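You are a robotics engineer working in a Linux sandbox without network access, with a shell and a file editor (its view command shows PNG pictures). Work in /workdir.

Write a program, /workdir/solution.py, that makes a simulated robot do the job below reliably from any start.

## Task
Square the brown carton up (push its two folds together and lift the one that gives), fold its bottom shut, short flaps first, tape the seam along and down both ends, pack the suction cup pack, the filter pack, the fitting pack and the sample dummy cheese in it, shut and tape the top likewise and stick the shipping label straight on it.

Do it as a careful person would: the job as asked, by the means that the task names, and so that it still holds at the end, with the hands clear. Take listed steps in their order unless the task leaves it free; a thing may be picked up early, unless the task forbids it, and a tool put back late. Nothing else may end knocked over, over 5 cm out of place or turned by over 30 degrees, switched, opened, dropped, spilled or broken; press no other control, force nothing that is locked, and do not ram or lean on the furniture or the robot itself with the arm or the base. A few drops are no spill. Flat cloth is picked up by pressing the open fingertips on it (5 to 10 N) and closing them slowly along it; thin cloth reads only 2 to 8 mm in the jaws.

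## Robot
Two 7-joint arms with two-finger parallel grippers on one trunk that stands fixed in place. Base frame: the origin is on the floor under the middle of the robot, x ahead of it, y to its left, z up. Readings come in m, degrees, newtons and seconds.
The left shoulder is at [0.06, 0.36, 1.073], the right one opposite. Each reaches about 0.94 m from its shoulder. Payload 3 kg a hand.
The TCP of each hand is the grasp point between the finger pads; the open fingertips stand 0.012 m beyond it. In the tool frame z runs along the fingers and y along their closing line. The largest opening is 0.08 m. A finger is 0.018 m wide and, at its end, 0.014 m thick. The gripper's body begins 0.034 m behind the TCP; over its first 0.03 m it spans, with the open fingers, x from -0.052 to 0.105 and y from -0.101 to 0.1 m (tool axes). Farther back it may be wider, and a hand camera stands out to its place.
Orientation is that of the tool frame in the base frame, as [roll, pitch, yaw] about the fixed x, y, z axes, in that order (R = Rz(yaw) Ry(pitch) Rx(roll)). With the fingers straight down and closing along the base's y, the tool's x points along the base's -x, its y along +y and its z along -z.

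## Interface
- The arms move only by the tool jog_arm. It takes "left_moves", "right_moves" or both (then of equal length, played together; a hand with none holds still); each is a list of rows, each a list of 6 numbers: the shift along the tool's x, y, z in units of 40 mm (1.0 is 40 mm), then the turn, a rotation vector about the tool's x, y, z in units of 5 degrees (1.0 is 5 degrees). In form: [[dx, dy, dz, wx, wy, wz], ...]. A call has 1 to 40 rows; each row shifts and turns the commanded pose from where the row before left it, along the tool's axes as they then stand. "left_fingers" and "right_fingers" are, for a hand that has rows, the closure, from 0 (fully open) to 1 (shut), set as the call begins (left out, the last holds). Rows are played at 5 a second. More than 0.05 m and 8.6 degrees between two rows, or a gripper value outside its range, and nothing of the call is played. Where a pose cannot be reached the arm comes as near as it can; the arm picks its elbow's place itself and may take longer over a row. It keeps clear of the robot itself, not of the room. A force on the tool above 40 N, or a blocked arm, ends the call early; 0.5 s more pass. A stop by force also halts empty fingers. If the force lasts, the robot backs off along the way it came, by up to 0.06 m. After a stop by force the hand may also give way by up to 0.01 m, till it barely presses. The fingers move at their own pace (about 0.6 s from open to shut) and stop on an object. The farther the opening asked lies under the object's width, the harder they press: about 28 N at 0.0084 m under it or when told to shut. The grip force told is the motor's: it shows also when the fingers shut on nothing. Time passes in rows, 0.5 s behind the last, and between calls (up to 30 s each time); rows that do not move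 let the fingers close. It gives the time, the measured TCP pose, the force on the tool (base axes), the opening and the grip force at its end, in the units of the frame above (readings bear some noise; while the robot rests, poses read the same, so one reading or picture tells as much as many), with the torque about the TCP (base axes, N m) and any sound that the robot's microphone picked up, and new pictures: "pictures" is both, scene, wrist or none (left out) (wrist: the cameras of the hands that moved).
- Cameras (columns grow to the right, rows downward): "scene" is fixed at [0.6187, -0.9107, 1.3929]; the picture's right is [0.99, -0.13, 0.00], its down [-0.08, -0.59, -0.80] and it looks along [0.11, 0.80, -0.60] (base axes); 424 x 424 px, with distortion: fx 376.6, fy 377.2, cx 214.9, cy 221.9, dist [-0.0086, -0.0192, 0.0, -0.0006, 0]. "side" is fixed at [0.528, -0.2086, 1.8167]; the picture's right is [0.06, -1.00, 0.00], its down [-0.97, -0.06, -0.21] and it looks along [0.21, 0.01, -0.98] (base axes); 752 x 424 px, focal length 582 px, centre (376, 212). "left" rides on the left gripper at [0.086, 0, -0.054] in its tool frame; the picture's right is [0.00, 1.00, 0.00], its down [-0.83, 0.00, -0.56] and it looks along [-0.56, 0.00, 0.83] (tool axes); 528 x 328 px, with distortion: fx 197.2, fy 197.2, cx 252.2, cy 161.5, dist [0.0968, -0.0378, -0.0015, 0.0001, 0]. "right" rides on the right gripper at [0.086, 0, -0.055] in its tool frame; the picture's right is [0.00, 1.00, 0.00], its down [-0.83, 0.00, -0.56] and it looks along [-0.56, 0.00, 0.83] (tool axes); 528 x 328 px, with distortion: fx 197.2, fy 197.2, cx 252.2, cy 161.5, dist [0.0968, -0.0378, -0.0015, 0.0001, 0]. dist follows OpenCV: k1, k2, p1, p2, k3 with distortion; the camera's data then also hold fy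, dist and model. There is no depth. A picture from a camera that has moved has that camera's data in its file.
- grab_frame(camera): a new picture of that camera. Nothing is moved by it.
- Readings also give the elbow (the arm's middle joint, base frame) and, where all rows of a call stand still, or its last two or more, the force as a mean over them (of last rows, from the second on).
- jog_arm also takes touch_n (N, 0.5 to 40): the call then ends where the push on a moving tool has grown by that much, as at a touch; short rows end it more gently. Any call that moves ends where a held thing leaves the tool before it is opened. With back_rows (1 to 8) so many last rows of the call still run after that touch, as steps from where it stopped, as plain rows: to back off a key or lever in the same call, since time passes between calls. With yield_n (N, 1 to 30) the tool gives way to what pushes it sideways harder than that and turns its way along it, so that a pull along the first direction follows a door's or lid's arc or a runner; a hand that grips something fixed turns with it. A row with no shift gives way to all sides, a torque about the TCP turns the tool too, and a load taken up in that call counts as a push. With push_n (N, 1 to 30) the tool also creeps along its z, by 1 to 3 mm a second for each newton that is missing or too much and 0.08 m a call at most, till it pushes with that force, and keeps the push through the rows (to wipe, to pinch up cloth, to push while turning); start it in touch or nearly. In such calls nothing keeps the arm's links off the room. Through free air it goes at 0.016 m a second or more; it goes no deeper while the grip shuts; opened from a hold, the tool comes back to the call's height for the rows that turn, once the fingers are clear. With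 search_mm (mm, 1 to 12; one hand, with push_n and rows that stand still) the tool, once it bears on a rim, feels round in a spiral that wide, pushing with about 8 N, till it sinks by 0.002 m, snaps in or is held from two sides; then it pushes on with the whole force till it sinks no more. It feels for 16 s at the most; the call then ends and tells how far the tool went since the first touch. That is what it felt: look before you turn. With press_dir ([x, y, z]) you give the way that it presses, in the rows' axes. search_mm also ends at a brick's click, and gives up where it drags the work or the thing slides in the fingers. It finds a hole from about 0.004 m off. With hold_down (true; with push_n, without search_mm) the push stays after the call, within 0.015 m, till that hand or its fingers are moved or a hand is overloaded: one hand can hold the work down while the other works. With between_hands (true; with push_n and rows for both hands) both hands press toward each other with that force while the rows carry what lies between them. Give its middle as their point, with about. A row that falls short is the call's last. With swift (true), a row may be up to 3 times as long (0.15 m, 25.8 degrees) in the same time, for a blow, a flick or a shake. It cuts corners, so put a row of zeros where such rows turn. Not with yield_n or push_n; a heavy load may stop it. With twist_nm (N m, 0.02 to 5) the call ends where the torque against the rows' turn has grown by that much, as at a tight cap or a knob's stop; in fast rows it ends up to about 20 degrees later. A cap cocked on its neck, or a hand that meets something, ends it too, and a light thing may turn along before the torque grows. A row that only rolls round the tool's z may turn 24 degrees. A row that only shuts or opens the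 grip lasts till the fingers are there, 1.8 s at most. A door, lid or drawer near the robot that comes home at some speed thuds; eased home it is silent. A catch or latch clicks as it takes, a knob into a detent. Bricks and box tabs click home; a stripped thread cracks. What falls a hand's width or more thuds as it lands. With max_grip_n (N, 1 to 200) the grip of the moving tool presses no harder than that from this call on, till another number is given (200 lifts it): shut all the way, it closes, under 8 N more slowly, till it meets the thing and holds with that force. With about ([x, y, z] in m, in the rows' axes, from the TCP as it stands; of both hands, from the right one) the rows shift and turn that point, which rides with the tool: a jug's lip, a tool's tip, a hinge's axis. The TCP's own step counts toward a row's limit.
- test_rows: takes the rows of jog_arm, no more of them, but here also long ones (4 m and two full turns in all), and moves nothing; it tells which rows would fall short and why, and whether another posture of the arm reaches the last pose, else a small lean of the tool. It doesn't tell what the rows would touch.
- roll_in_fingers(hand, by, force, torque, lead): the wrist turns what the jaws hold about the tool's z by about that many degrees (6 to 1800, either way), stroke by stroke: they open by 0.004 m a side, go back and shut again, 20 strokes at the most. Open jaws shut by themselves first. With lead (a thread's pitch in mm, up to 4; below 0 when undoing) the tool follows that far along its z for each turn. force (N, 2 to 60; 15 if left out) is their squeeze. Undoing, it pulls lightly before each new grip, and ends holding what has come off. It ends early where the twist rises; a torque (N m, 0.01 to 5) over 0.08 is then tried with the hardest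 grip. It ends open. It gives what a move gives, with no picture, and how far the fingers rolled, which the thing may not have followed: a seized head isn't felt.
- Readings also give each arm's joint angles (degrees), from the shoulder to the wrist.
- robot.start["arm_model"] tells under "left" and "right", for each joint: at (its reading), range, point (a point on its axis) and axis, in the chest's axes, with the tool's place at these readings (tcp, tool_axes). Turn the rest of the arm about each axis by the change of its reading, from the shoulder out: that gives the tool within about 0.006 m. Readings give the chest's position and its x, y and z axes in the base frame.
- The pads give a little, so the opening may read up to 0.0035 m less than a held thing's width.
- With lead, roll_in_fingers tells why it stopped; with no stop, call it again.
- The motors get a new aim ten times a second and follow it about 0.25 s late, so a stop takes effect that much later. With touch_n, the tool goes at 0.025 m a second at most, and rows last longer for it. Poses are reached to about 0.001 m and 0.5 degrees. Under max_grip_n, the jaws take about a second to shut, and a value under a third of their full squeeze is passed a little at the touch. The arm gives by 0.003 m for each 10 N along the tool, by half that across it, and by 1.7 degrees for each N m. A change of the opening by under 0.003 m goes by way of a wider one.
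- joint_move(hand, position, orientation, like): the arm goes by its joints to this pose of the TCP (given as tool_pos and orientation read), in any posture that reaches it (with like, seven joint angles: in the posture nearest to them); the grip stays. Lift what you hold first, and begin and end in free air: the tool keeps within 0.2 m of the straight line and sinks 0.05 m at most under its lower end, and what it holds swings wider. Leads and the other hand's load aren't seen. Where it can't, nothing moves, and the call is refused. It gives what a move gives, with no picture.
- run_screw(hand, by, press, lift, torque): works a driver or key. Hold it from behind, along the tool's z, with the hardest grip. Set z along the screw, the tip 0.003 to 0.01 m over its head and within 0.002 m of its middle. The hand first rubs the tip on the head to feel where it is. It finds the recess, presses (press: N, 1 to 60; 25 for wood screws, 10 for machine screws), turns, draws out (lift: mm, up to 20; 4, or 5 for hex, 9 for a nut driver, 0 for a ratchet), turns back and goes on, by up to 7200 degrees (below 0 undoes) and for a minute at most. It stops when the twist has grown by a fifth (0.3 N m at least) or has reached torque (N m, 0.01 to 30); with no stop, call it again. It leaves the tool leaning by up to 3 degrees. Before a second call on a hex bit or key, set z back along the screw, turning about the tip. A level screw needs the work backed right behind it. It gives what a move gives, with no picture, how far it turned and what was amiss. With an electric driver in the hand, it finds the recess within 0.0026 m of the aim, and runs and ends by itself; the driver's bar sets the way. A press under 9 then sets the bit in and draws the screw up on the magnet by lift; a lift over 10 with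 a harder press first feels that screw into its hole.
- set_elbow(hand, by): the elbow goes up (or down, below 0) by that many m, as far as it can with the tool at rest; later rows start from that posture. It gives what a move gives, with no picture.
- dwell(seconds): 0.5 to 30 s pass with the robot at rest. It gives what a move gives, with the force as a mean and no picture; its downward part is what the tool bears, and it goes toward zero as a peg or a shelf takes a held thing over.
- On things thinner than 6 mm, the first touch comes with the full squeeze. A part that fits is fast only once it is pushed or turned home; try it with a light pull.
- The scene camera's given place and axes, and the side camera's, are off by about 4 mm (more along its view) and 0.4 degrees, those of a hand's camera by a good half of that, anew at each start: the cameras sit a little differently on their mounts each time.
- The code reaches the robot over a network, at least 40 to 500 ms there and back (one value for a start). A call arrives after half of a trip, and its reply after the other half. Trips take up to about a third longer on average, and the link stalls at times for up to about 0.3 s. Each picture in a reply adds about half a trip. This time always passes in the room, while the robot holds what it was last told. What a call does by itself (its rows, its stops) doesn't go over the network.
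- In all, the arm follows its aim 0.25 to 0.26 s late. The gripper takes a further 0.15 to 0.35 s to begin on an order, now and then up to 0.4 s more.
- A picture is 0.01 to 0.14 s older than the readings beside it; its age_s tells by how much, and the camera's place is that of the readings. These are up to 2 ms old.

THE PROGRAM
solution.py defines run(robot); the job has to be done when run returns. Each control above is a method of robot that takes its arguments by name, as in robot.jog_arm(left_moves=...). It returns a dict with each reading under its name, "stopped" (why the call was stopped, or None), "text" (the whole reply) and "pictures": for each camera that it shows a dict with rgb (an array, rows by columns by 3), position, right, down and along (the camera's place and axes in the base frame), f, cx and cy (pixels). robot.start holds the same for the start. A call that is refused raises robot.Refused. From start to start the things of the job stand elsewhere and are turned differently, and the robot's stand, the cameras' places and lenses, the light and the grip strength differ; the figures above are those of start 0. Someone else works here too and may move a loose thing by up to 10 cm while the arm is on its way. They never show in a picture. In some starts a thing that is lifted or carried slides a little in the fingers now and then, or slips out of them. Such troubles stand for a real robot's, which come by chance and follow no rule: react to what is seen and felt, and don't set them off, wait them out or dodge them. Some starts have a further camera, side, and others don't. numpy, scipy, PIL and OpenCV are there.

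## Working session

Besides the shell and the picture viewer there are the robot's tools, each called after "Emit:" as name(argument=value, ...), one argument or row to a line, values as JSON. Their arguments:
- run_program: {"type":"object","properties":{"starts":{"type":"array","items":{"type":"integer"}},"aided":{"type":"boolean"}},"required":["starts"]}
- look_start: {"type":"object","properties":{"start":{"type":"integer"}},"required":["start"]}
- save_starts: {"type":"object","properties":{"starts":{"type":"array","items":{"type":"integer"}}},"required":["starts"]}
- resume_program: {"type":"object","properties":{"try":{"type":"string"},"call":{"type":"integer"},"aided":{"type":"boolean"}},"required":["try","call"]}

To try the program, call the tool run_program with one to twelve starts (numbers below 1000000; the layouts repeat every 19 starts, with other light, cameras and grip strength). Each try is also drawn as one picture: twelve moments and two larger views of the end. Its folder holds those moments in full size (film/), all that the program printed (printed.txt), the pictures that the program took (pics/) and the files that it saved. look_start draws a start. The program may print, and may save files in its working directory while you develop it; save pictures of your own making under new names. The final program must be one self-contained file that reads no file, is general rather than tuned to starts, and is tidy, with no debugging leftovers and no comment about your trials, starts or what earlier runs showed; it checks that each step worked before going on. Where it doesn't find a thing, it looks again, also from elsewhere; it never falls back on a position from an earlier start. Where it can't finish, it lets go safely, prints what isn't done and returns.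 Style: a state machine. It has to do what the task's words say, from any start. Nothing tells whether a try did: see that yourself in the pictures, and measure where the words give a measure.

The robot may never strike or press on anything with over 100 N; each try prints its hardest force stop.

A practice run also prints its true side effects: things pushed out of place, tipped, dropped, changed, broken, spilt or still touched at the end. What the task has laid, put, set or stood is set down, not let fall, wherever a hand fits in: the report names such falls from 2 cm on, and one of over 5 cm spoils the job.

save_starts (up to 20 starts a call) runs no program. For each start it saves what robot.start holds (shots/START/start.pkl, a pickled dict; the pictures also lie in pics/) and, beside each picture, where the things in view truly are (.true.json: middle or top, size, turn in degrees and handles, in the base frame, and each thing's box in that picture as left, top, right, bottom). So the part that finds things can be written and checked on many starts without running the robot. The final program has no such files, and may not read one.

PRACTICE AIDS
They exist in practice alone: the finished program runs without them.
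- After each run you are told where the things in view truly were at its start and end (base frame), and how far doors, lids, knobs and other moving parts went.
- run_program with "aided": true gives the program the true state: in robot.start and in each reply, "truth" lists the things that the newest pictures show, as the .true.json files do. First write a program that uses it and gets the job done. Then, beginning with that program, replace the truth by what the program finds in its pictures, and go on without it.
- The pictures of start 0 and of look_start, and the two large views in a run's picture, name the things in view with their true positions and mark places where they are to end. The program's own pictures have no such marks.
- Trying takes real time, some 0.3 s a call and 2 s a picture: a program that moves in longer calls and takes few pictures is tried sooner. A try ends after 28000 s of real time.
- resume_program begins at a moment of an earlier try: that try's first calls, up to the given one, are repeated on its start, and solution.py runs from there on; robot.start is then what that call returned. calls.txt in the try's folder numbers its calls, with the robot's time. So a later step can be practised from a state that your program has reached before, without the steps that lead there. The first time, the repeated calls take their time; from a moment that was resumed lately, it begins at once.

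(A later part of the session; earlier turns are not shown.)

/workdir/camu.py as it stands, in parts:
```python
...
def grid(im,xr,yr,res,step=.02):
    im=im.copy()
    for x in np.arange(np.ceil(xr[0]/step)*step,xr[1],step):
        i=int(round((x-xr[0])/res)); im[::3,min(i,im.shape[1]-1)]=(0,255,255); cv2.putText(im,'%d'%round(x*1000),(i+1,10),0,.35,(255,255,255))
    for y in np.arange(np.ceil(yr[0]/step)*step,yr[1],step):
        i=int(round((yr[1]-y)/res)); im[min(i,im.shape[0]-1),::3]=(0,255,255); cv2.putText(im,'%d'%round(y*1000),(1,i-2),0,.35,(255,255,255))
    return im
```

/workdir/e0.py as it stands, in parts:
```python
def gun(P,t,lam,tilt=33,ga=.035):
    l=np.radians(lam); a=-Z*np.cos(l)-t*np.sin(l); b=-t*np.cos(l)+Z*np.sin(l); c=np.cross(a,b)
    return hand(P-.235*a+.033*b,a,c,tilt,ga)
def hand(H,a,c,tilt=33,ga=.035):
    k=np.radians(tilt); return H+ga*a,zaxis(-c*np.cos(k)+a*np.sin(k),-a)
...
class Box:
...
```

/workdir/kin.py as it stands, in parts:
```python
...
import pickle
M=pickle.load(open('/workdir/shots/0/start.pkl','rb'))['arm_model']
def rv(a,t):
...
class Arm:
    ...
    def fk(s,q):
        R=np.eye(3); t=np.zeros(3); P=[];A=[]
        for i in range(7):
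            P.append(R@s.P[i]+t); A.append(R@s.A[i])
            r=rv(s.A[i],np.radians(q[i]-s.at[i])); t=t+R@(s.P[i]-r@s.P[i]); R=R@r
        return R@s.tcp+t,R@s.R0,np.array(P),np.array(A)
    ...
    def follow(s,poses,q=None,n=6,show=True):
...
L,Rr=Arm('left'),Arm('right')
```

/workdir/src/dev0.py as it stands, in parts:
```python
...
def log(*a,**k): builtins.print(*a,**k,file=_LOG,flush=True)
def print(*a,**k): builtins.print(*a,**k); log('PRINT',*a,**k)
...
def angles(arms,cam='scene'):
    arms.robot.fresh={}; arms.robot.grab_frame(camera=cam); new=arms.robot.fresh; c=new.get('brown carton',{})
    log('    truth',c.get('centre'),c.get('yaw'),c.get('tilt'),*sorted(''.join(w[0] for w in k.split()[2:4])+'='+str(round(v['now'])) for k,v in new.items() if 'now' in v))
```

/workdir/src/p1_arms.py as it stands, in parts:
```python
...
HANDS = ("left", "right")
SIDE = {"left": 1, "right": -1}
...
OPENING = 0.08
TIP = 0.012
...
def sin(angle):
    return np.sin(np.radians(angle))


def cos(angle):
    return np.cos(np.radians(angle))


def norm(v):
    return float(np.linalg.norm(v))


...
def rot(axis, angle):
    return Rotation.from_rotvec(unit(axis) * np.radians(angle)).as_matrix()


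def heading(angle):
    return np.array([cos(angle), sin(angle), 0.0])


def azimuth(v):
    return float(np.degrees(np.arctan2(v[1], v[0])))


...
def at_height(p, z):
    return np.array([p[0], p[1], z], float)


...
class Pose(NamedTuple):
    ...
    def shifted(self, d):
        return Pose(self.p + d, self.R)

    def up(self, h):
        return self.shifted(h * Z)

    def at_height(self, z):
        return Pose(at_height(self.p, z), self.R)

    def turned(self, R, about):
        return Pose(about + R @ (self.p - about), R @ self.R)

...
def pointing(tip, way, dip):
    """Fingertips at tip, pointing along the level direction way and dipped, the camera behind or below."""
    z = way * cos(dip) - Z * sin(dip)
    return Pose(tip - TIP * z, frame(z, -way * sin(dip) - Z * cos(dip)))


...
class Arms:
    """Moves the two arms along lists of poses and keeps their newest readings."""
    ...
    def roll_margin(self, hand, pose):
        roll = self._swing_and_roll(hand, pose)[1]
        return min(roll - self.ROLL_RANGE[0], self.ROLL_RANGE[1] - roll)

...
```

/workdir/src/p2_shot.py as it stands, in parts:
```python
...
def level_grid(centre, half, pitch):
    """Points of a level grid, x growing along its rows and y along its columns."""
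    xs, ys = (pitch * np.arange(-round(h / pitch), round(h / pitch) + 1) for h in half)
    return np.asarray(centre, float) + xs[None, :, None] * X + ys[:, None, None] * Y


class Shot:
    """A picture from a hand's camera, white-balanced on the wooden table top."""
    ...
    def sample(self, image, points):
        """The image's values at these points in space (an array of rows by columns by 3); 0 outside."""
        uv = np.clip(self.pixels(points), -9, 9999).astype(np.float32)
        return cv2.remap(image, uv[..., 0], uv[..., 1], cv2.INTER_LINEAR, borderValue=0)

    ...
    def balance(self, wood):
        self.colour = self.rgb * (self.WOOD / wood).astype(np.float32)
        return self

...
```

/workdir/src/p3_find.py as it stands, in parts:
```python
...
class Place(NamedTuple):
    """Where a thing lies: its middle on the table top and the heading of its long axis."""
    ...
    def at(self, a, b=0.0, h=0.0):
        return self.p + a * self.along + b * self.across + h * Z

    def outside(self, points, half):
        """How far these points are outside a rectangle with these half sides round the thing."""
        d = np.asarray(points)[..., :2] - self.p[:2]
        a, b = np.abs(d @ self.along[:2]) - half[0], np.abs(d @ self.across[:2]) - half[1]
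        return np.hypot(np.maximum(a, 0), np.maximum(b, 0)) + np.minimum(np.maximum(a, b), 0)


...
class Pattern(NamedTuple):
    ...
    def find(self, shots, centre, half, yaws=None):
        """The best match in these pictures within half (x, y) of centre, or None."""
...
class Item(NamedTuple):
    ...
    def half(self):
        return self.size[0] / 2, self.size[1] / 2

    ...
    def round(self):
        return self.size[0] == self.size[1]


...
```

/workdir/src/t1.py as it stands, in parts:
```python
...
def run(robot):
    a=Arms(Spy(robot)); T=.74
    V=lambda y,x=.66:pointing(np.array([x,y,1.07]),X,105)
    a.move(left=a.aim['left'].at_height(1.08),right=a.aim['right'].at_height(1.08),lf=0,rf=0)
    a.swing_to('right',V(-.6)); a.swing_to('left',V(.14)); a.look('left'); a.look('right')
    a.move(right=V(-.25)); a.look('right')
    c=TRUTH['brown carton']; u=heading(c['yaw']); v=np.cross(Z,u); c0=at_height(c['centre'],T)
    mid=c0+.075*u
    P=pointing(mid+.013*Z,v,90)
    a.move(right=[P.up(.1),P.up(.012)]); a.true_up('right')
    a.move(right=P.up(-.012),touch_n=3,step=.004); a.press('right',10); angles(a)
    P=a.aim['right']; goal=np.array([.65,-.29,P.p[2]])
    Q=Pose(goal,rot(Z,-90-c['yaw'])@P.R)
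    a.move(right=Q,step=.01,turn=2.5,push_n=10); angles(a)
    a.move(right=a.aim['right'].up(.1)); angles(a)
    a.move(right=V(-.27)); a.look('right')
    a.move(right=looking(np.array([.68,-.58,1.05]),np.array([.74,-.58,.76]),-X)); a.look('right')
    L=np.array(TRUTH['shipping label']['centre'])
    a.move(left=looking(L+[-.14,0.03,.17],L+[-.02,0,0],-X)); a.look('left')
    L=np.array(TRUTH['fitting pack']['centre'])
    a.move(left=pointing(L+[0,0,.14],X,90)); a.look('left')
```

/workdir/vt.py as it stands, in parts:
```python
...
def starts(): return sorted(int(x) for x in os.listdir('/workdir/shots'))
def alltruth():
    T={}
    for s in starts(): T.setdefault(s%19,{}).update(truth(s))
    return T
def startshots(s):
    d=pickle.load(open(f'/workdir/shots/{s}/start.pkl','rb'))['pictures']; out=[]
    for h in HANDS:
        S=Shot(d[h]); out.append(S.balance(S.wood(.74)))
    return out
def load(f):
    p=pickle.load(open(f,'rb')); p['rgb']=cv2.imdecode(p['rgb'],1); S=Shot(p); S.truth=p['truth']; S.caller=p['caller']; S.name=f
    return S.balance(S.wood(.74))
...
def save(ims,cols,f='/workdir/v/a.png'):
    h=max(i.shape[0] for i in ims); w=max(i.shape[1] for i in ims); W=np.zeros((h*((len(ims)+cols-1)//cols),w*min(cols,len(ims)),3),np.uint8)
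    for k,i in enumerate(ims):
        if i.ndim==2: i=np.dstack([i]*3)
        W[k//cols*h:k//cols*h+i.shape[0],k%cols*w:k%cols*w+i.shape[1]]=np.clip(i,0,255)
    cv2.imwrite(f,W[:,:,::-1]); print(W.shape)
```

```bash
cd /workdir
grep -h " r \[" runs/02[0-9]_start2/log.txt | cut -c1-200 | tail -4; cat > /tmp/a.py <<'E'
import sys; sys.path.insert(0,'/workdir')
from kin import *
exec(open('/workdir/e0.py').read())
for W,rim in (((.692,-.168),.912),((.69,-.21),.912),((.69,-.21),.838),((.66,-.21),.912),((.66,-.21),.838),((.66,-.25),.838)):
    B=Box(W,0,rim); t=-X; print(W,rim)
    path=[hand(np.array([.66,-.6,1.0]),X,Z,20),gun(B.at(.14,0,.04),t,12,40),gun(B.at(.12,0,-.05),t,12,40),gun(B.at(.05,0,.011),t,12,40),gun(B.at(-.1,0,.011),t,55,40),gun(B.at(-.121,0,-.06),t,55,40),gun(B.at(-.14,0,-.06),t,42,40)]
    o=Rr.follow(path,q=np.array([-20,25,0,95,0,55,-20.]),show=False)
    for q,e,m in o[2:]: print('    ',np.round(q).astype(int),round(e,3),round(m),np.round(Rr.fk(q)[2][3],2),np.round(Rr.fk(q)[2][5],2))
E
python /tmp/a.py; grep -o '"right_joint angles[^]]*]' -r runs/027_start2/pics/*.json | head -2; tail -12 runs/027_start2/log.txt | cut -c1-150
```

```text
    r [0.8244, -0.1684, 1.0642] [158.1, -55.1, 108.1] F [-0.6, 0.1, -3.9] T [-0.07, 0.15, -0.04] w 0.0218 28.7 q [18.3, 43.8, -23.8, 69.3, 77.4, 77.7, 59.8]
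    r [0.695, -0.2646, 0.9646] [90.0, 0.1, 179.9] F [0.2, -5.1, -1.1] T [-0.01, -0.07, 0.0] w 0.08 0.1 q [1.3, 41.6, -15.2, 97.2, 89.1, 104.2, -48.9]
    r [0.6943, -0.2649, 0.9639] [22.3, -89.9, -112.2] F [-0.2, -5.7, -1.9] T [-0.06, -0.02, 0.08] w 0.08 0.2 q [1.6, 41.9, -15.6, 97.0, 89.2, 104.7, 41.1]
(0.692, -0.168) 0.912
     [ 13  36 -11  78  63  67  63] 0.0 46 [ 0.31 -0.32  1.28] [ 0.69 -0.3   1.21]
     [ 23  20 -20  94  63  68  62] 0.0 57 [ 0.24 -0.32  1.34] [ 0.62 -0.3   1.27]
     [ 37 -32 -15 161 113  28 -18] 0.0 13 [-0.01 -0.44  1.38] [ 0.3  -0.27  1.2 ]
     [ 48 -26 -29 164 125  32 -38] 0.0 10 [ 0.04 -0.44  1.39] [ 0.3  -0.28  1.14]
     [ 59 -31 -37 160 103  19  -7] 0.0 11 [ 0.05 -0.48  1.38] [ 0.32 -0.27  1.18]
(0.69, -0.21) 0.912
     [  9  35 -10  79  61  70  61] 0.0 48 [ 0.31 -0.34  1.29] [ 0.69 -0.34  1.21]
     [ 18  19 -19  95  61  70  60] 0.0 59 [ 0.24 -0.33  1.35] [ 0.62 -0.34  1.27]
     [ 30 -35 -17 164 102  32 -13] 0.0 10 [-0.03 -0.44  1.38] [ 0.29 -0.31  1.19]
     [ 51 -33 -41 167 114  28 -36] 0.0 7 [ 0.03 -0.49  1.37] [ 0.3  -0.32  1.14]
     [ 56 -37 -41 164  89  19   0] 0.0 8 [ 0.02 -0.51  1.36] [ 0.31 -0.31  1.17]
(0.69, -0.21) 0.838
     [ 5 39 -4 82 62 64 55] 0.0 54 [ 0.32 -0.34  1.27] [ 0.69 -0.34  1.14]
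     [ 11  22 -11  99  63  65  54] 0.0 63 [ 0.25 -0.34  1.33] [ 0.63 -0.34  1.21]
     [ 20 -22 -11 165 114  44 -29] 0.0 9 [ 0.03 -0.39  1.4 ] [ 0.31 -0.32  1.14]
     [ 37 -11 -31 167 122  51 -45] 0.0 7 [ 0.09 -0.39  1.4 ] [ 0.31 -0.33  1.07]
     [ 52 -19 -42 162 107  35 -20] 0.0 8 [ 0.08 -0.43  1.39] [ 0.33 -0.32  1.11]
(0.66, -0.21) 0.912
     [ 7 28 -7 88 60 67 58] 0.0 51 [ 0.28 -0.34  1.31] [ 0.66 -0.34  1.21]
     [ 15  13 -14 103  60  67  59] 0.0 60 [ 0.21 -0.34  1.36] [ 0.59 -0.34  1.27]
     [ 28 -42 -13 170 101  31 -10] 0.0 4 [-0.07 -0.45  1.36] [ 0.26 -0.31  1.19]
     [ 55 -43 -44 171 116  20 -41] 0.0 3 [ 0.01 -0.53  1.34] [ 0.28 -0.33  1.15]
     [ 53 -44 -37 169  87  16   2] 0.0 5 [-0.   -0.53  1.35] [ 0.27 -0.31  1.17]
(0.66, -0.21) 0.838
     [ 4 33 -2 91 61 61 52] 0.0 57 [ 0.3  -0.35  1.29] [ 0.67 -0.33  1.15]
     [  9  17  -7 107  62  62  52] 0.0 67 [ 0.23 -0.34  1.35] [ 0.6  -0.33  1.21]
     [ 21 -28 -10 170 115  42 -28] 0.0 4 [-0.01 -0.4   1.39] [ 0.28 -0.32  1.14]
     [ 51 -19 -45 171 122  45 -50] 0.0 3 [ 0.08 -0.43  1.39] [ 0.29 -0.33  1.08]
     [ 70 -36 -60 165 108  18 -29] 0.0 4 [ 0.08 -0.53  1.35] [ 0.31 -0.32  1.12]
(0.66, -0.25) 0.838
     [ 0 33 -2 90 60 64 51] 0.0 59 [ 0.3  -0.36  1.29] [ 0.67 -0.37  1.15]
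     [  5  17  -7 106  61  65  51] 0.0 68 [ 0.23 -0.36  1.35] [ 0.6  -0.37  1.21]
     [ 13 -29 -12 172 104  46 -25] 0.0 2 [-0.02 -0.4   1.39] [ 0.28 -0.36  1.13]
     [ 40 -19 -44 172 111  47 -46] 0.0 2 [ 0.06 -0.44  1.39] [ 0.28 -0.37  1.07]
     [ 56 -34 -55 169  93  24 -19] 0.0 3 [ 0.04 -0.51  1.36] [ 0.3  -0.35  1.11]
   >> heard: snap
[cut42] [0.4662, -0.168, 1.0233] F[-2.9, 0.0, -3.8] T[-0.04, 0.72, -0.08] w0.0222 Fl[-0.1, 0.7, 14.8]
[cut38] [0.4775, -0.1682, 1.0321] F[-5.9, -0.3, -3.2] T[-0.02, 0.8, -0.11] w0.0222 Fl[-0.1, 0.8, 14.3]
[cut34] [0.4871, -0.1681, 1.0393] F[-7.4, 0.0, 0.0] T[-0.02, 0.82, -0.13] w0.0223 Fl[1.6, 1.2, 13.9]
[cut30] [0.498, -0.1681, 1.0453] F[-8.4, 0.7, 2.4] T[-0.06, 0.85, -0.13] w0.0225 Fl[2.2, -0.9, 13.8]
[cut26] [0.5097, -0.1682, 1.052] F[-9.6, 0.0, 3.7] T[0.03, 0.86, -0.02] w0.0226 Fl[2.6, 0.1, 13.7]
[cut22] [0.5222, -0.1685, 1.0581] F[-11.9, 0.6, 8.4] T[0.02, 0.94, 0.02] w0.0232 Fl[3.4, 0.2, 12.4]
[cut18] [0.5339, -0.1679, 1.0616] F[-12.2, 1.7, 13.4] T[0.0, 0.97, -0.04] w0.0237 Fl[3.7, -0.2, 13.6]
[away] [0.5301, -0.1684, 1.0588] F[-7.8, 1.2, 6.0] T[-0.03, 0.73, 0.02] w0.0237 Fl[3.0, 0.9, 14.1]
[away] [0.5262, -0.1684, 1.057] F[-4.1, 0.3, 0.7] T[-0.03, 0.39, -0.02] w0.0234 Fl[2.1, -0.2, 13.8]
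[away] [0.5172, -0.1686, 1.055] F[-0.9, -0.1, -4.0] T[-0.03, 0.22, -0.01] w0.0222 Fl[1.8, 0.4, 13.8]
[away] [0.496, -0.1687, 1.0541] F[-0.4, -0.5, -3.9] T[0.02, 0.18, -0.01] w0.0222 Fl[0.9, 0.0, 14.5]
```

```bash
cd /workdir; cat > src/p5_plan.py <<'E'

# ---------------------------------------------------------------- planning room for the work

class Solid(NamedTuple):
    """An upright block that stands for something which the hands must keep off."""
    place: Place
    half: tuple
    top: float

    def gap(self, points):
        beside, above = self.place.outside(points, self.half), np.asarray(points)[..., 2] - self.top
        return np.hypot(np.maximum(beside, 0), np.maximum(above, 0)) + np.minimum(np.maximum(beside, above), 0)


def block(place, a, b, top):
    """A solid that spans the ranges a and b in the axes of place."""
    return Solid(Place(place.at(np.mean(a), np.mean(b)), place.yaw), (np.ptp(a) / 2, np.ptp(b) / 2), top)


def footprint(place, a, b, pitch=0.01):
    """Points that cover the ranges a and b in the axes of place."""
    along, across = (np.linspace(*r, int(np.ceil(np.ptp(r) / pitch)) + 1) for r in (a, b))
    return (place.p + along[:, None, None] * place.along + across[None, :, None] * place.across).reshape(-1, 3)


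def hand_points(pose, opening):
    """Points on the fingers, the gripper's body, its camera and the wrist."""
    finger = ((0.0, TIP), (0.014, TIP), (0.016, -0.01), (0.033, -0.034))
    points = [(x, s * (opening / 2 + y), z) for x in (-0.009, 0.009) for s in (1, -1) for y, z in finger]
    points += [(x, y, z) for x in (-0.032, 0.032) for y in np.linspace(-0.101, 0.101, 9) for z in (-0.034, -0.09)]
    points += [(x, y, z) for x in (-0.052, 0.06, 0.085, 0.105) for y in (-0.024, 0.024) for z in (-0.035, -0.07)]
    points += [(0.05 * cos(k), 0.05 * sin(k), z) for k in range(0, 360, 60) for z in (-0.13, -0.19)]
    return pose.p + np.array(points) @ pose.R.T


class Grasp(NamedTuple):
    hand: str
    pose: Pose
    width: float

    @property
    def opening(self):
        return min(self.width + 0.022, OPENING)


class Site:
    """What is known of the table: its outline, what stands on it and where there is room."""

    MIDDLE, HALF, PITCH = (0.8, -0.25), (0.4, 0.8), 0.005
    SHEET = ((-0.18, 0.18), (-0.124, 0.124))

    def __init__(self, arms, table, shots, items, carton, gun, label):
        self.arms, self.table = arms, table
        self.items, self.carton, self.gun, self.label = items, carton, gun, label
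        self.grid = level_grid((*self.MIDDLE, table), self.HALF, self.PITCH)
        wood = (np.max([s.sample(s.map("wood"), self.grid) for s in shots], axis=0) > 0.4).astype(np.uint8)
        wood = cv2.morphologyEx(wood, cv2.MORPH_OPEN, np.ones((3, 3), np.uint8))
        _, labels, stats, _ = cv2.connectedComponentsWithStats(wood)
        top = np.zeros_like(wood)
        outline = cv2.convexHull(cv2.findNonZero((labels == 1 + stats[1:, cv2.CC_STAT_AREA].argmax()).astype(np.uint8)))
        cv2.fillConvexPoly(top, outline, 1)
        self.inset = self._distance(top)
        middle = np.abs(self.grid[:, 0, 1] + 0.2) < 0.15
        self.edge = float(np.median(self.grid[0, top[middle].argmax(axis=1), 0]))
        strange = (wood == 0) & (self.grid[..., 0] > self.edge + 0.25)
        for solid in self.fixed() + self.loose():
            strange &= solid.place.outside(self.grid, solid.half) > 0.035
        strange = cv2.morphologyEx(strange.astype(np.uint8), cv2.MORPH_OPEN, np.ones((7, 7), np.uint8))
        self.from_strange = self._distance(1 - strange) - self._distance(strange)

    def _distance(self, mask):
        return self.PITCH * cv2.distanceTransform(mask.astype(np.uint8), cv2.DIST_L2, 5)

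    def _lookup(self, image, points):
        cell = np.round((np.asarray(points)[..., :2] - self.grid[0, 0, :2]) / self.PITCH).astype(int)
        return image[np.clip(cell[..., 1], 0, image.shape[0] - 1), np.clip(cell[..., 0], 0, image.shape[1] - 1)]

    def fixed(self):
        """The label feeder and the tape gun."""
        t = self.table
        return [block(self.label, (-0.036, 0.088), (-0.062, 0.062), t + 0.077),
                block(self.label, (-0.058, 0.0), (-0.039, 0.039), t + 0.077),
                block(self.gun, (-0.062, 0.08), (-0.013, 0.013), t + 0.045),
                block(self.gun, (0.078, 0.178), (-0.028, 0.082), t + 0.06),
                block(self.gun, (0.1, 0.156), (-0.028, 0.082), t + 0.06),
                block(self.gun, (0.17, 0.25), (-0.048, 0.02), t + 0.06)]

    def loose(self, but=None):
        return [Solid(place, item.half, self.table + item.size[2]) for item, place in self.items.items() if item != but]

    def open_box(self, box):
        """The upright carton with its long flaps spread."""
        return [block(box, (-0.11, 0.11), (-0.146, 0.146), self.table + 0.145),
                block(box, (-0.11, 0.11), (-0.08, 0.08), self.table + 0.175)]

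    def sheet(self):
        return [block(self.carton, *self.SHEET, self.table + 0.013)]

    def gap(self, points, solids):
        """How far these points are from the solids and from whatever else stands at the back of the table."""
        points = np.asarray(points)
        strange = self._lookup(self.from_strange, points) + 0.4 * np.maximum(points[..., 2] - self.table - 0.03, 0)
        return np.min([strange] + [solid.gap(points) for solid in solids], axis=0)

    def crowding(self, points, margin):
        return float(np.sum(np.maximum(margin - self.gap(points, self.fixed()), 0) ** 2)) * 1e4

    def fits(self, grasp, solids):
        """Whether the arm reaches this pose, also a little above it, and the hand is clear there."""
        hand, pose = grasp.hand, grasp.pose
        if min(self.arms.slack(hand, p) for p in (pose, pose.up(0.09))) < 0 or self.arms.roll_margin(hand, pose) < 14:
            return False
        points = hand_points(pose, grasp.opening)
        return points[:, 2].min() > self.table + 0.003 and self.gap(points, self.fixed() + solids).min() > 0.004

    def work_spot(self):
        """Where the carton is to stand, its seam pointing at the robot."""
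        def cost(box):
            points = np.vstack([footprint(box, (-0.11, 0.11), (-0.15, 0.15)),
                                footprint(box, (-0.12, 0.08), (0.15, 0.2)),
                                footprint(box, (-0.11, 0.11), (-0.2, -0.15)),
                                footprint(box, (0.11, 0.17), (-0.06, 0.08))]) + 0.03 * Z
            return self.crowding(points, 0.015) + 400 * (2 * (box.p[0] - 0.695) ** 2 + (box.p[1] + 0.21) ** 2)
        near = max(0.68, self.edge + 0.1)
        return min((Place(np.array([x, y, self.table]), 0.0) for x in near + np.arange(0, 0.031, 0.005)
                    for y in np.arange(-0.25, -0.169, 0.005)), key=cost)

    def squaring_spot(self):
        """Where the flat carton is to lie so that each hand can get at one of its folds."""
        def cost(sheet):
            points = np.vstack([footprint(sheet, *self.SHEET),
                                footprint(sheet, (-0.23, -0.18), (-0.1, 0.1)) + 0.045 * Z,
                                footprint(sheet, (-0.31, -0.23), (-0.025, 0.025)) + 0.045 * Z,
                                footprint(sheet, (0.18, 0.225), (-0.05, 0.05)),
                                footprint(sheet, (0.18, 0.275), (-0.1, 0.1)) + 0.035 * Z])
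            slack = self.arms.slack("left", pointing(sheet.at(-0.175), sheet.along, 90))
            return (self.crowding(points, 0.012) + 1e5 * max(0.012 - slack, 0) ** 2
                    + 200 * (2 * (sheet.p[0] - 0.66) ** 2 + (sheet.p[1] + 0.28) ** 2))
        near = max(0.635, self.edge + 0.055)
        return min((Place(np.array([x, y, self.table]), -90.0) for x in near + np.arange(0, 0.061, 0.01)
                    for y in np.arange(-0.36, -0.199, 0.01)), key=cost)

    def slide_route(self, goal):
        """Places through which the flat carton slides to goal without brushing anything."""
        def route(aside, turned):
            via = Place((self.carton.p + goal.p) / 2 + aside, self.carton.yaw + turned * (goal.yaw - self.carton.yaw))
            return [Place(a.p + f * (b.p - a.p), a.yaw + f * (b.yaw - a.yaw))
                    for a, b in ((self.carton, via), (via, goal)) for f in np.linspace(0.2, 1, 5)]

        def cost(places):
            length = sum(norm(b.p - a.p) for a, b in zip([self.carton] + places, places))
            over_edge = sum(max(self.edge + 0.05 - place.p[0], 0) for place in places)
            swept = sum(self.crowding(footprint(place, *self.SHEET, 0.015), 0.012) for place in places)
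            return swept + 200 * over_edge + 10 * length + abs(places[4].yaw - (self.carton.yaw + goal.yaw) / 2) / 200
        shifts = np.arange(-0.06, 0.061, 0.03)
        return min((route(x * X + y * Y, turned) for x in shifts for y in shifts for turned in (0, 0.5, 1)), key=cost)

    def work_zone(self, box, sheet):
        """The part of the table that squaring, standing up and shutting the carton need."""
        tall = self.table + 1
        return [block(box, (-0.2, 0.2), (-0.2, 0.165), tall),
                block(sheet, (-0.195, 0.2), (-0.135, 0.135), tall),
                block(sheet, (-0.225, 0.0), (-0.065, 0.065), tall),
                block(sheet, (-0.2, 0.0), (-0.3, -0.1), tall)]

    def grasps(self, item, place, hands, solids, depth=None):
        """Ways to take an item, best first. With a depth: upright, across it, that far below its top."""
        turns = range(0, 360, 20) if item.round else (0, 180) if depth or item.size[0] > 0.071 else (0, 180, 90, 270)
        height = item.size[2] + TIP - depth if depth else max(item.size[2] - 0.012, 0.02)
        found = []
        for lean in (0,) if depth else (0, 10, -10, 18, -18, -26, -34, -42):
            for hand in hands:
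                for turn in turns:
                    lengthwise = not item.round and turn % 180 == 90
                    pose = Pose(place.at(0, 0, height), pointing(place.p, heading(place.yaw + turn), 90 - lean).R)
                    grasp = Grasp(hand, pose, item.size[0 if lengthwise else 1])
                    if self.fits(grasp, solids):
                        room = self.gap(hand_points(pose, grasp.opening), self.fixed() + solids).min()
                        found.append((abs(lean) + 25 * lengthwise - 800 * min(room, 0.015)
                                      - 0.05 * min(self.arms.roll_margin(hand, pose), 90), grasp))
        return [grasp for _, grasp in sorted(found, key=lambda pair: pair[0])]

    def packable(self, item, place, box, others):
        return bool(self.grasps(item, place, ["right"], others + self.open_box(box), 0.016))

    def new_spot(self, item, grasp, box, keep_off, obstacles, for_packing):
        """A free place where this grasp can set the item down, near and if possible ready for packing."""
        place, others = self.items[item], self.loose(item)
        spots = level_grid((0.72, 0.15, self.table), (0.16, 0.21), 0.01).reshape(-1, 3)
        room = np.minimum(self.gap(spots, self.fixed() + others) - 0.012, self._lookup(self.inset, spots) - 0.018)
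        spots = spots[np.minimum(room, np.min([s.gap(spots) for s in keep_off], axis=0)) > item.half[1]]
        options = []
        for spot in spots:
            far = max(norm((spot - self.arms.shoulder["right"])[:2]) - 0.785, 0)
            for turn in range(-90, 91, 30):
                goal = Place(spot, place.yaw + turn)
                rim = footprint(goal, *((-h, h) for h in item.half), 0.025)
                room = self.gap(rim, self.fixed() + others).min()
                if (room > 0.012 and self._lookup(self.inset, rim).min() > 0.015
                        and min(s.gap(rim).min() for s in keep_off) > 0 and not (far and for_packing)):
                    cost = norm(spot - place.p) + 0.3 * (far > 0) + abs(turn) / 3000 - 4 * min(room, 0.04)
                    options.append((cost, turn, goal))
        fallback = None
        for _, turn, goal in sorted(options, key=lambda option: option[0])[:500]:
            pose = grasp.pose.turned(rot(Z, turn), place.p).shifted(goal.p - place.p)
            if self.fits(grasp._replace(pose=pose), others + obstacles):
                if self.packable(item, goal, box, others):
                    return goal, pose
                if not (for_packing or fallback) and self.grasps(item, goal, ["left"], others + self.open_box(box)):
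                    fallback = goal, pose
        return fallback

E
cat > /tmp/a.py <<'E'
exec(open('/workdir/vt.py').read()); exec(open('/workdir/src/p5_plan.py').read())
import time
class R: start=pickle.load(open('/workdir/shots/0/start.pkl','rb'))
arms=Arms(R); T=alltruth(); ims=[]
def anyshots(s):
    d=pickle.load(open(f'/workdir/shots/{s}/start.pkl','rb'))['pictures']; out=[]
    for h,p in d.items():
        S=Shot(p)
        if h not in HANDS: S.seen[:]=1
        out.append(S.balance(S.wood(.74)))
    return out
for l in range(19):
    t0=time.time(); t=T[l]; shots=sum([anyshots(s) for s in starts() if s%19==l],[])
    P=lambda n,dy=0:Place(at_height(t[n]['centre'],.74),t[n]['yaw']+dy)
    items={it:P(it.name) for it in ITEMS}; c=P('brown carton'); c=Place(c.at(.075),c.yaw)
    hub=HUB.find(shots,np.array([.8,-.6,.74]),(.15,.2)); h=HANDLE.find(shots,hub.p-.12*X,(.06,.09))
    yaw=azimuth(hub.p-h.p)-12 if h else 0; gun=Place(hub.p-.128*heading(yaw)-.027*heading(yaw+90),yaw)
    site=Site(arms,.74,shots,items,c,gun,P('shipping label',90))
    W=site.work_spot(); Sq=site.squaring_spot(); route=site.slide_route(Sq)
    res=.004; im=np.zeros((160,340,3),np.uint8); g=np.array([1.1,.45,.74])-res*(np.arange(160)[:,None,None]*X+np.arange(340)[None,:,None]*Y)
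    im[site._lookup(site.inset,g)>0]=(90,70,40); im[site._lookup(site.from_strange,g)<0]=(200,200,200)
    for s in site.fixed(): im[s.gap(g)<0]=(60,60,200)
    def draw(s,col): cv2.polylines(im,[np.array([[(.45-p[1])/res,(1.1-p[0])/res] for p in [s.place.at(a*s.half[0],b*s.half[1]) for a,b in ((1,1),(1,-1),(-1,-1),(-1,1))]]).astype(np.int32)],True,col,1)
    draw(site.sheet()[0],(150,150,0)); draw(block(route[4],*site.SHEET,0),(120,90,90)); draw(block(Sq,*site.SHEET,0),(255,255,0)); draw(site.open_box(W)[0],(0,255,255))
    for s in site.loose(): draw(s,(255,0,0))
    zone=site.work_zone(W,Sq); sweep=[block(p,(-.19,.19),(-.134,.134),2) for p in route[1:]]; msg=[]
    for rnd in range(2):
      for it in ITEMS:
        pl=site.items[it]; rim=footprint(pl,*((-h,h) for h in it.half)); oth=site.loose(it)
        if min(s.gap(rim).min() for s in zone+sweep)>-.004 and (site.packable(it,pl,W,[]) or site.grasps(it,pl,['left'],site.open_box(W))): continue
        for gr in site.grasps(it,pl,HANDS,oth+site.sheet())[:6]:
            r=site.new_spot(it,gr,W,zone+sweep+site.sheet(),site.sheet(),False)
            if r: site.items[it]=r[0]; msg.append('%s:%s%d%s'%(it.name[:3],gr.hand[0],np.degrees(np.arccos(-gr.pose.R[2,2])),'L'*(gr.width>.055))); break
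        else: msg.append(it.name[:3]+':FAIL%d'%len(site.grasps(it,pl,HANDS,oth+site.sheet())))
    for s in site.loose(): draw(s,(0,255,0))
    msg.append('|')
    for it in ITEMS:
        pl=site.items[it]; oth=site.loose(it)
        if not site.packable(it,pl,W,oth):
            for gr in site.grasps(it,pl,HANDS,oth+site.open_box(W))[:6]:
                r=site.new_spot(it,gr,W,site.open_box(W),site.open_box(W),True)
                if r: site.items[it]=r[0]; draw(Solid(r[0],it.half,0),(255,0,255)); msg.append('%s:%s%d'%(it.name[:3],gr.hand[0],np.degrees(np.arccos(-gr.pose.R[2,2])))); break
            else: msg.append(it.name[:3]+':FAIL')
        del site.items[it]
    cv2.putText(im,str(l),(3,15),0,.5,(255,255,255)); ims.append(im)
    print(l,'edge %.3f'%site.edge,'W',W.p[:2],'Sq',Sq.p[:2],'min gap %.3f'%min(site.gap(footprint(p,*site.SHEET),site.fixed()).min() for p in route),*msg,'t%.0f'%(time.time()-t0))
save(ims,4)
E
rm -f v/a.png; python /tmp/a.py
```

```text
Still running in the background as job /tmp/bash_jobs.1000/e1ffd194290a (pid 4739).
```

View /workdir/v/a.png

```text
The path /workdir/v/a.png does not exist. Please provide a valid path.
```

```bash
sleep 45; cat /tmp/bash_jobs.1000/e1ffd194290a/stdout /tmp/bash_jobs.1000/e1ffd194290a/stderr; top -bn1 | head -12
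```

```text
0 edge 0.520 W [ 0.695 -0.21 ] Sq [ 0.635 -0.2  ] min gap 0.022 fil:l0 | fit:l18 sam:l0 t34
1 edge 0.505 W [ 0.695 -0.21 ] Sq [ 0.655 -0.28 ] min gap 0.095 suc:r0 sam:l0 | fil:l0 fit:l0 t56
2 edge 0.510 W [ 0.695 -0.21 ] Sq [ 0.655 -0.23 ] min gap 0.098 sam:l0 | suc:l0 fit:l0 t31
3 edge 0.520 W [ 0.695 -0.21 ] Sq [ 0.655 -0.28 ] min gap 0.013 fil:l0 sam:r18 | suc:l0 fit:l0 t26
4 edge 0.570 W [ 0.695 -0.21 ] Sq [ 0.655 -0.28 ] min gap 0.062 suc:FAIL0 suc:FAIL0 | suc:FAIL fit:l0 t10
5 edge 0.565 W [ 0.695 -0.215] Sq [ 0.655 -0.28 ] min gap 0.079 suc:l0 fil:FAIL1 fil:FAIL1 | fil:FAIL fit:l0 sam:l0 t31
6 edge 0.520 W [ 0.68 -0.25] Sq [ 0.645 -0.28 ] min gap 0.011 suc:l0 fit:FAIL0 fit:FAIL0 | fit:FAIL sam:l0 t18
7 edge 0.515 W [ 0.695 -0.21 ] Sq [ 0.635 -0.28 ] min gap 0.050 fil:r0 | sam:l0 t29
8 edge 0.505 W [ 0.695 -0.21 ] Sq [ 0.655 -0.26 ] min gap 0.041 sam:r0 | suc:l0 fil:l0 fit:l0 t31
9 edge 0.520 W [ 0.69 -0.19] Sq [ 0.635 -0.21 ] min gap 0.025 | suc:l0 fil:l0 fit:l0 t34
10 edge 0.545 W [ 0.69 -0.22] Sq [ 0.655 -0.28 ] min gap 0.069 fil:l0 | suc:l17 fit:l0 t29
11 edge 0.525 W [ 0.695 -0.21 ] Sq [ 0.655 -0.28 ] min gap 0.071 suc:FAIL0 fil:l0 fit:FAIL0 suc:FAIL0 fit:FAIL0 | suc:FAIL fit:FAIL t17
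12 edge 0.500 W [ 0.695 -0.225] Sq [ 0.655 -0.27 ] min gap 0.040 fil:l0 sam:r0 | suc:l0 t39
13 edge 0.510 W [ 0.695 -0.21 ] Sq [ 0.655 -0.26 ] min gap 0.059 suc:l0 | fit:l0 sam:l9 t50
14 edge 0.510 W [ 0.695 -0.21 ] Sq [ 0.655 -0.28 ] min gap 0.058 fil:l0 fit:r10 | fil:FAIL t32
15 edge 0.520 W [ 0.695 -0.21 ] Sq [ 0.655 -0.26 ] min gap 0.026 suc:l0 | sam:l0 t25
16 edge 0.510 W [ 0.695 -0.21 ] Sq [ 0.655 -0.28 ] min gap 0.098 fil:r17 fit:l0 | suc:l0 sam:l9 t43
17 edge 0.510 W [ 0.695 -0.21 ] Sq [ 0.655 -0.26 ] min gap 0.016 | fit:l0 sam:l0 t36
18 edge 0.518 W [ 0.695 -0.21 ] Sq [ 0.655 -0.27 ] min gap 0.090 fil:l0 sam:r0 | t31
(800, 1360, 3)
top - 21:11:23 up  3:31,  0 users,  load average: 0.64, 0.84, 0.61
Tasks: 73 total, 1 running, 71 sleep, 0 d-sleep, 0 stopped, 1 zombie
%Cpu(s):  0.0 us,  0.0 sy,  0.0 ni, 91.3 id,  2.2 wa,  0.0 hi,  0.0 si,  6.5 st 
MiB Mem :   3987.3 total,   3783.3 free,    264.9 used,    126.3 buff/cache     
MiB Swap:      0.0 total,      0.0 free,      0.0 used.   3722.3 avail Mem 

  PID USER      PR  NI    VIRT    RES    SHR S  %CPU  %MEM     TIME+ COMMAND
 4747 root      20   0       0      0      0 I   4.9   0.0   0:03.51 kdamond.0
    1 root      10 -10   67328  13028   9904 S   0.0   0.3   1:15.32 process_a+
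    2 root      20   0       0      0      0 S   0.0   0.0   0:00.00 kthreadd
    3 root      20   0       0      0      0 S   0.0   0.0   0:00.00 pool_work+
    4 root       0 -20       0      0      0 I   0.0   0.0   0:00.00 kworker/R+
```

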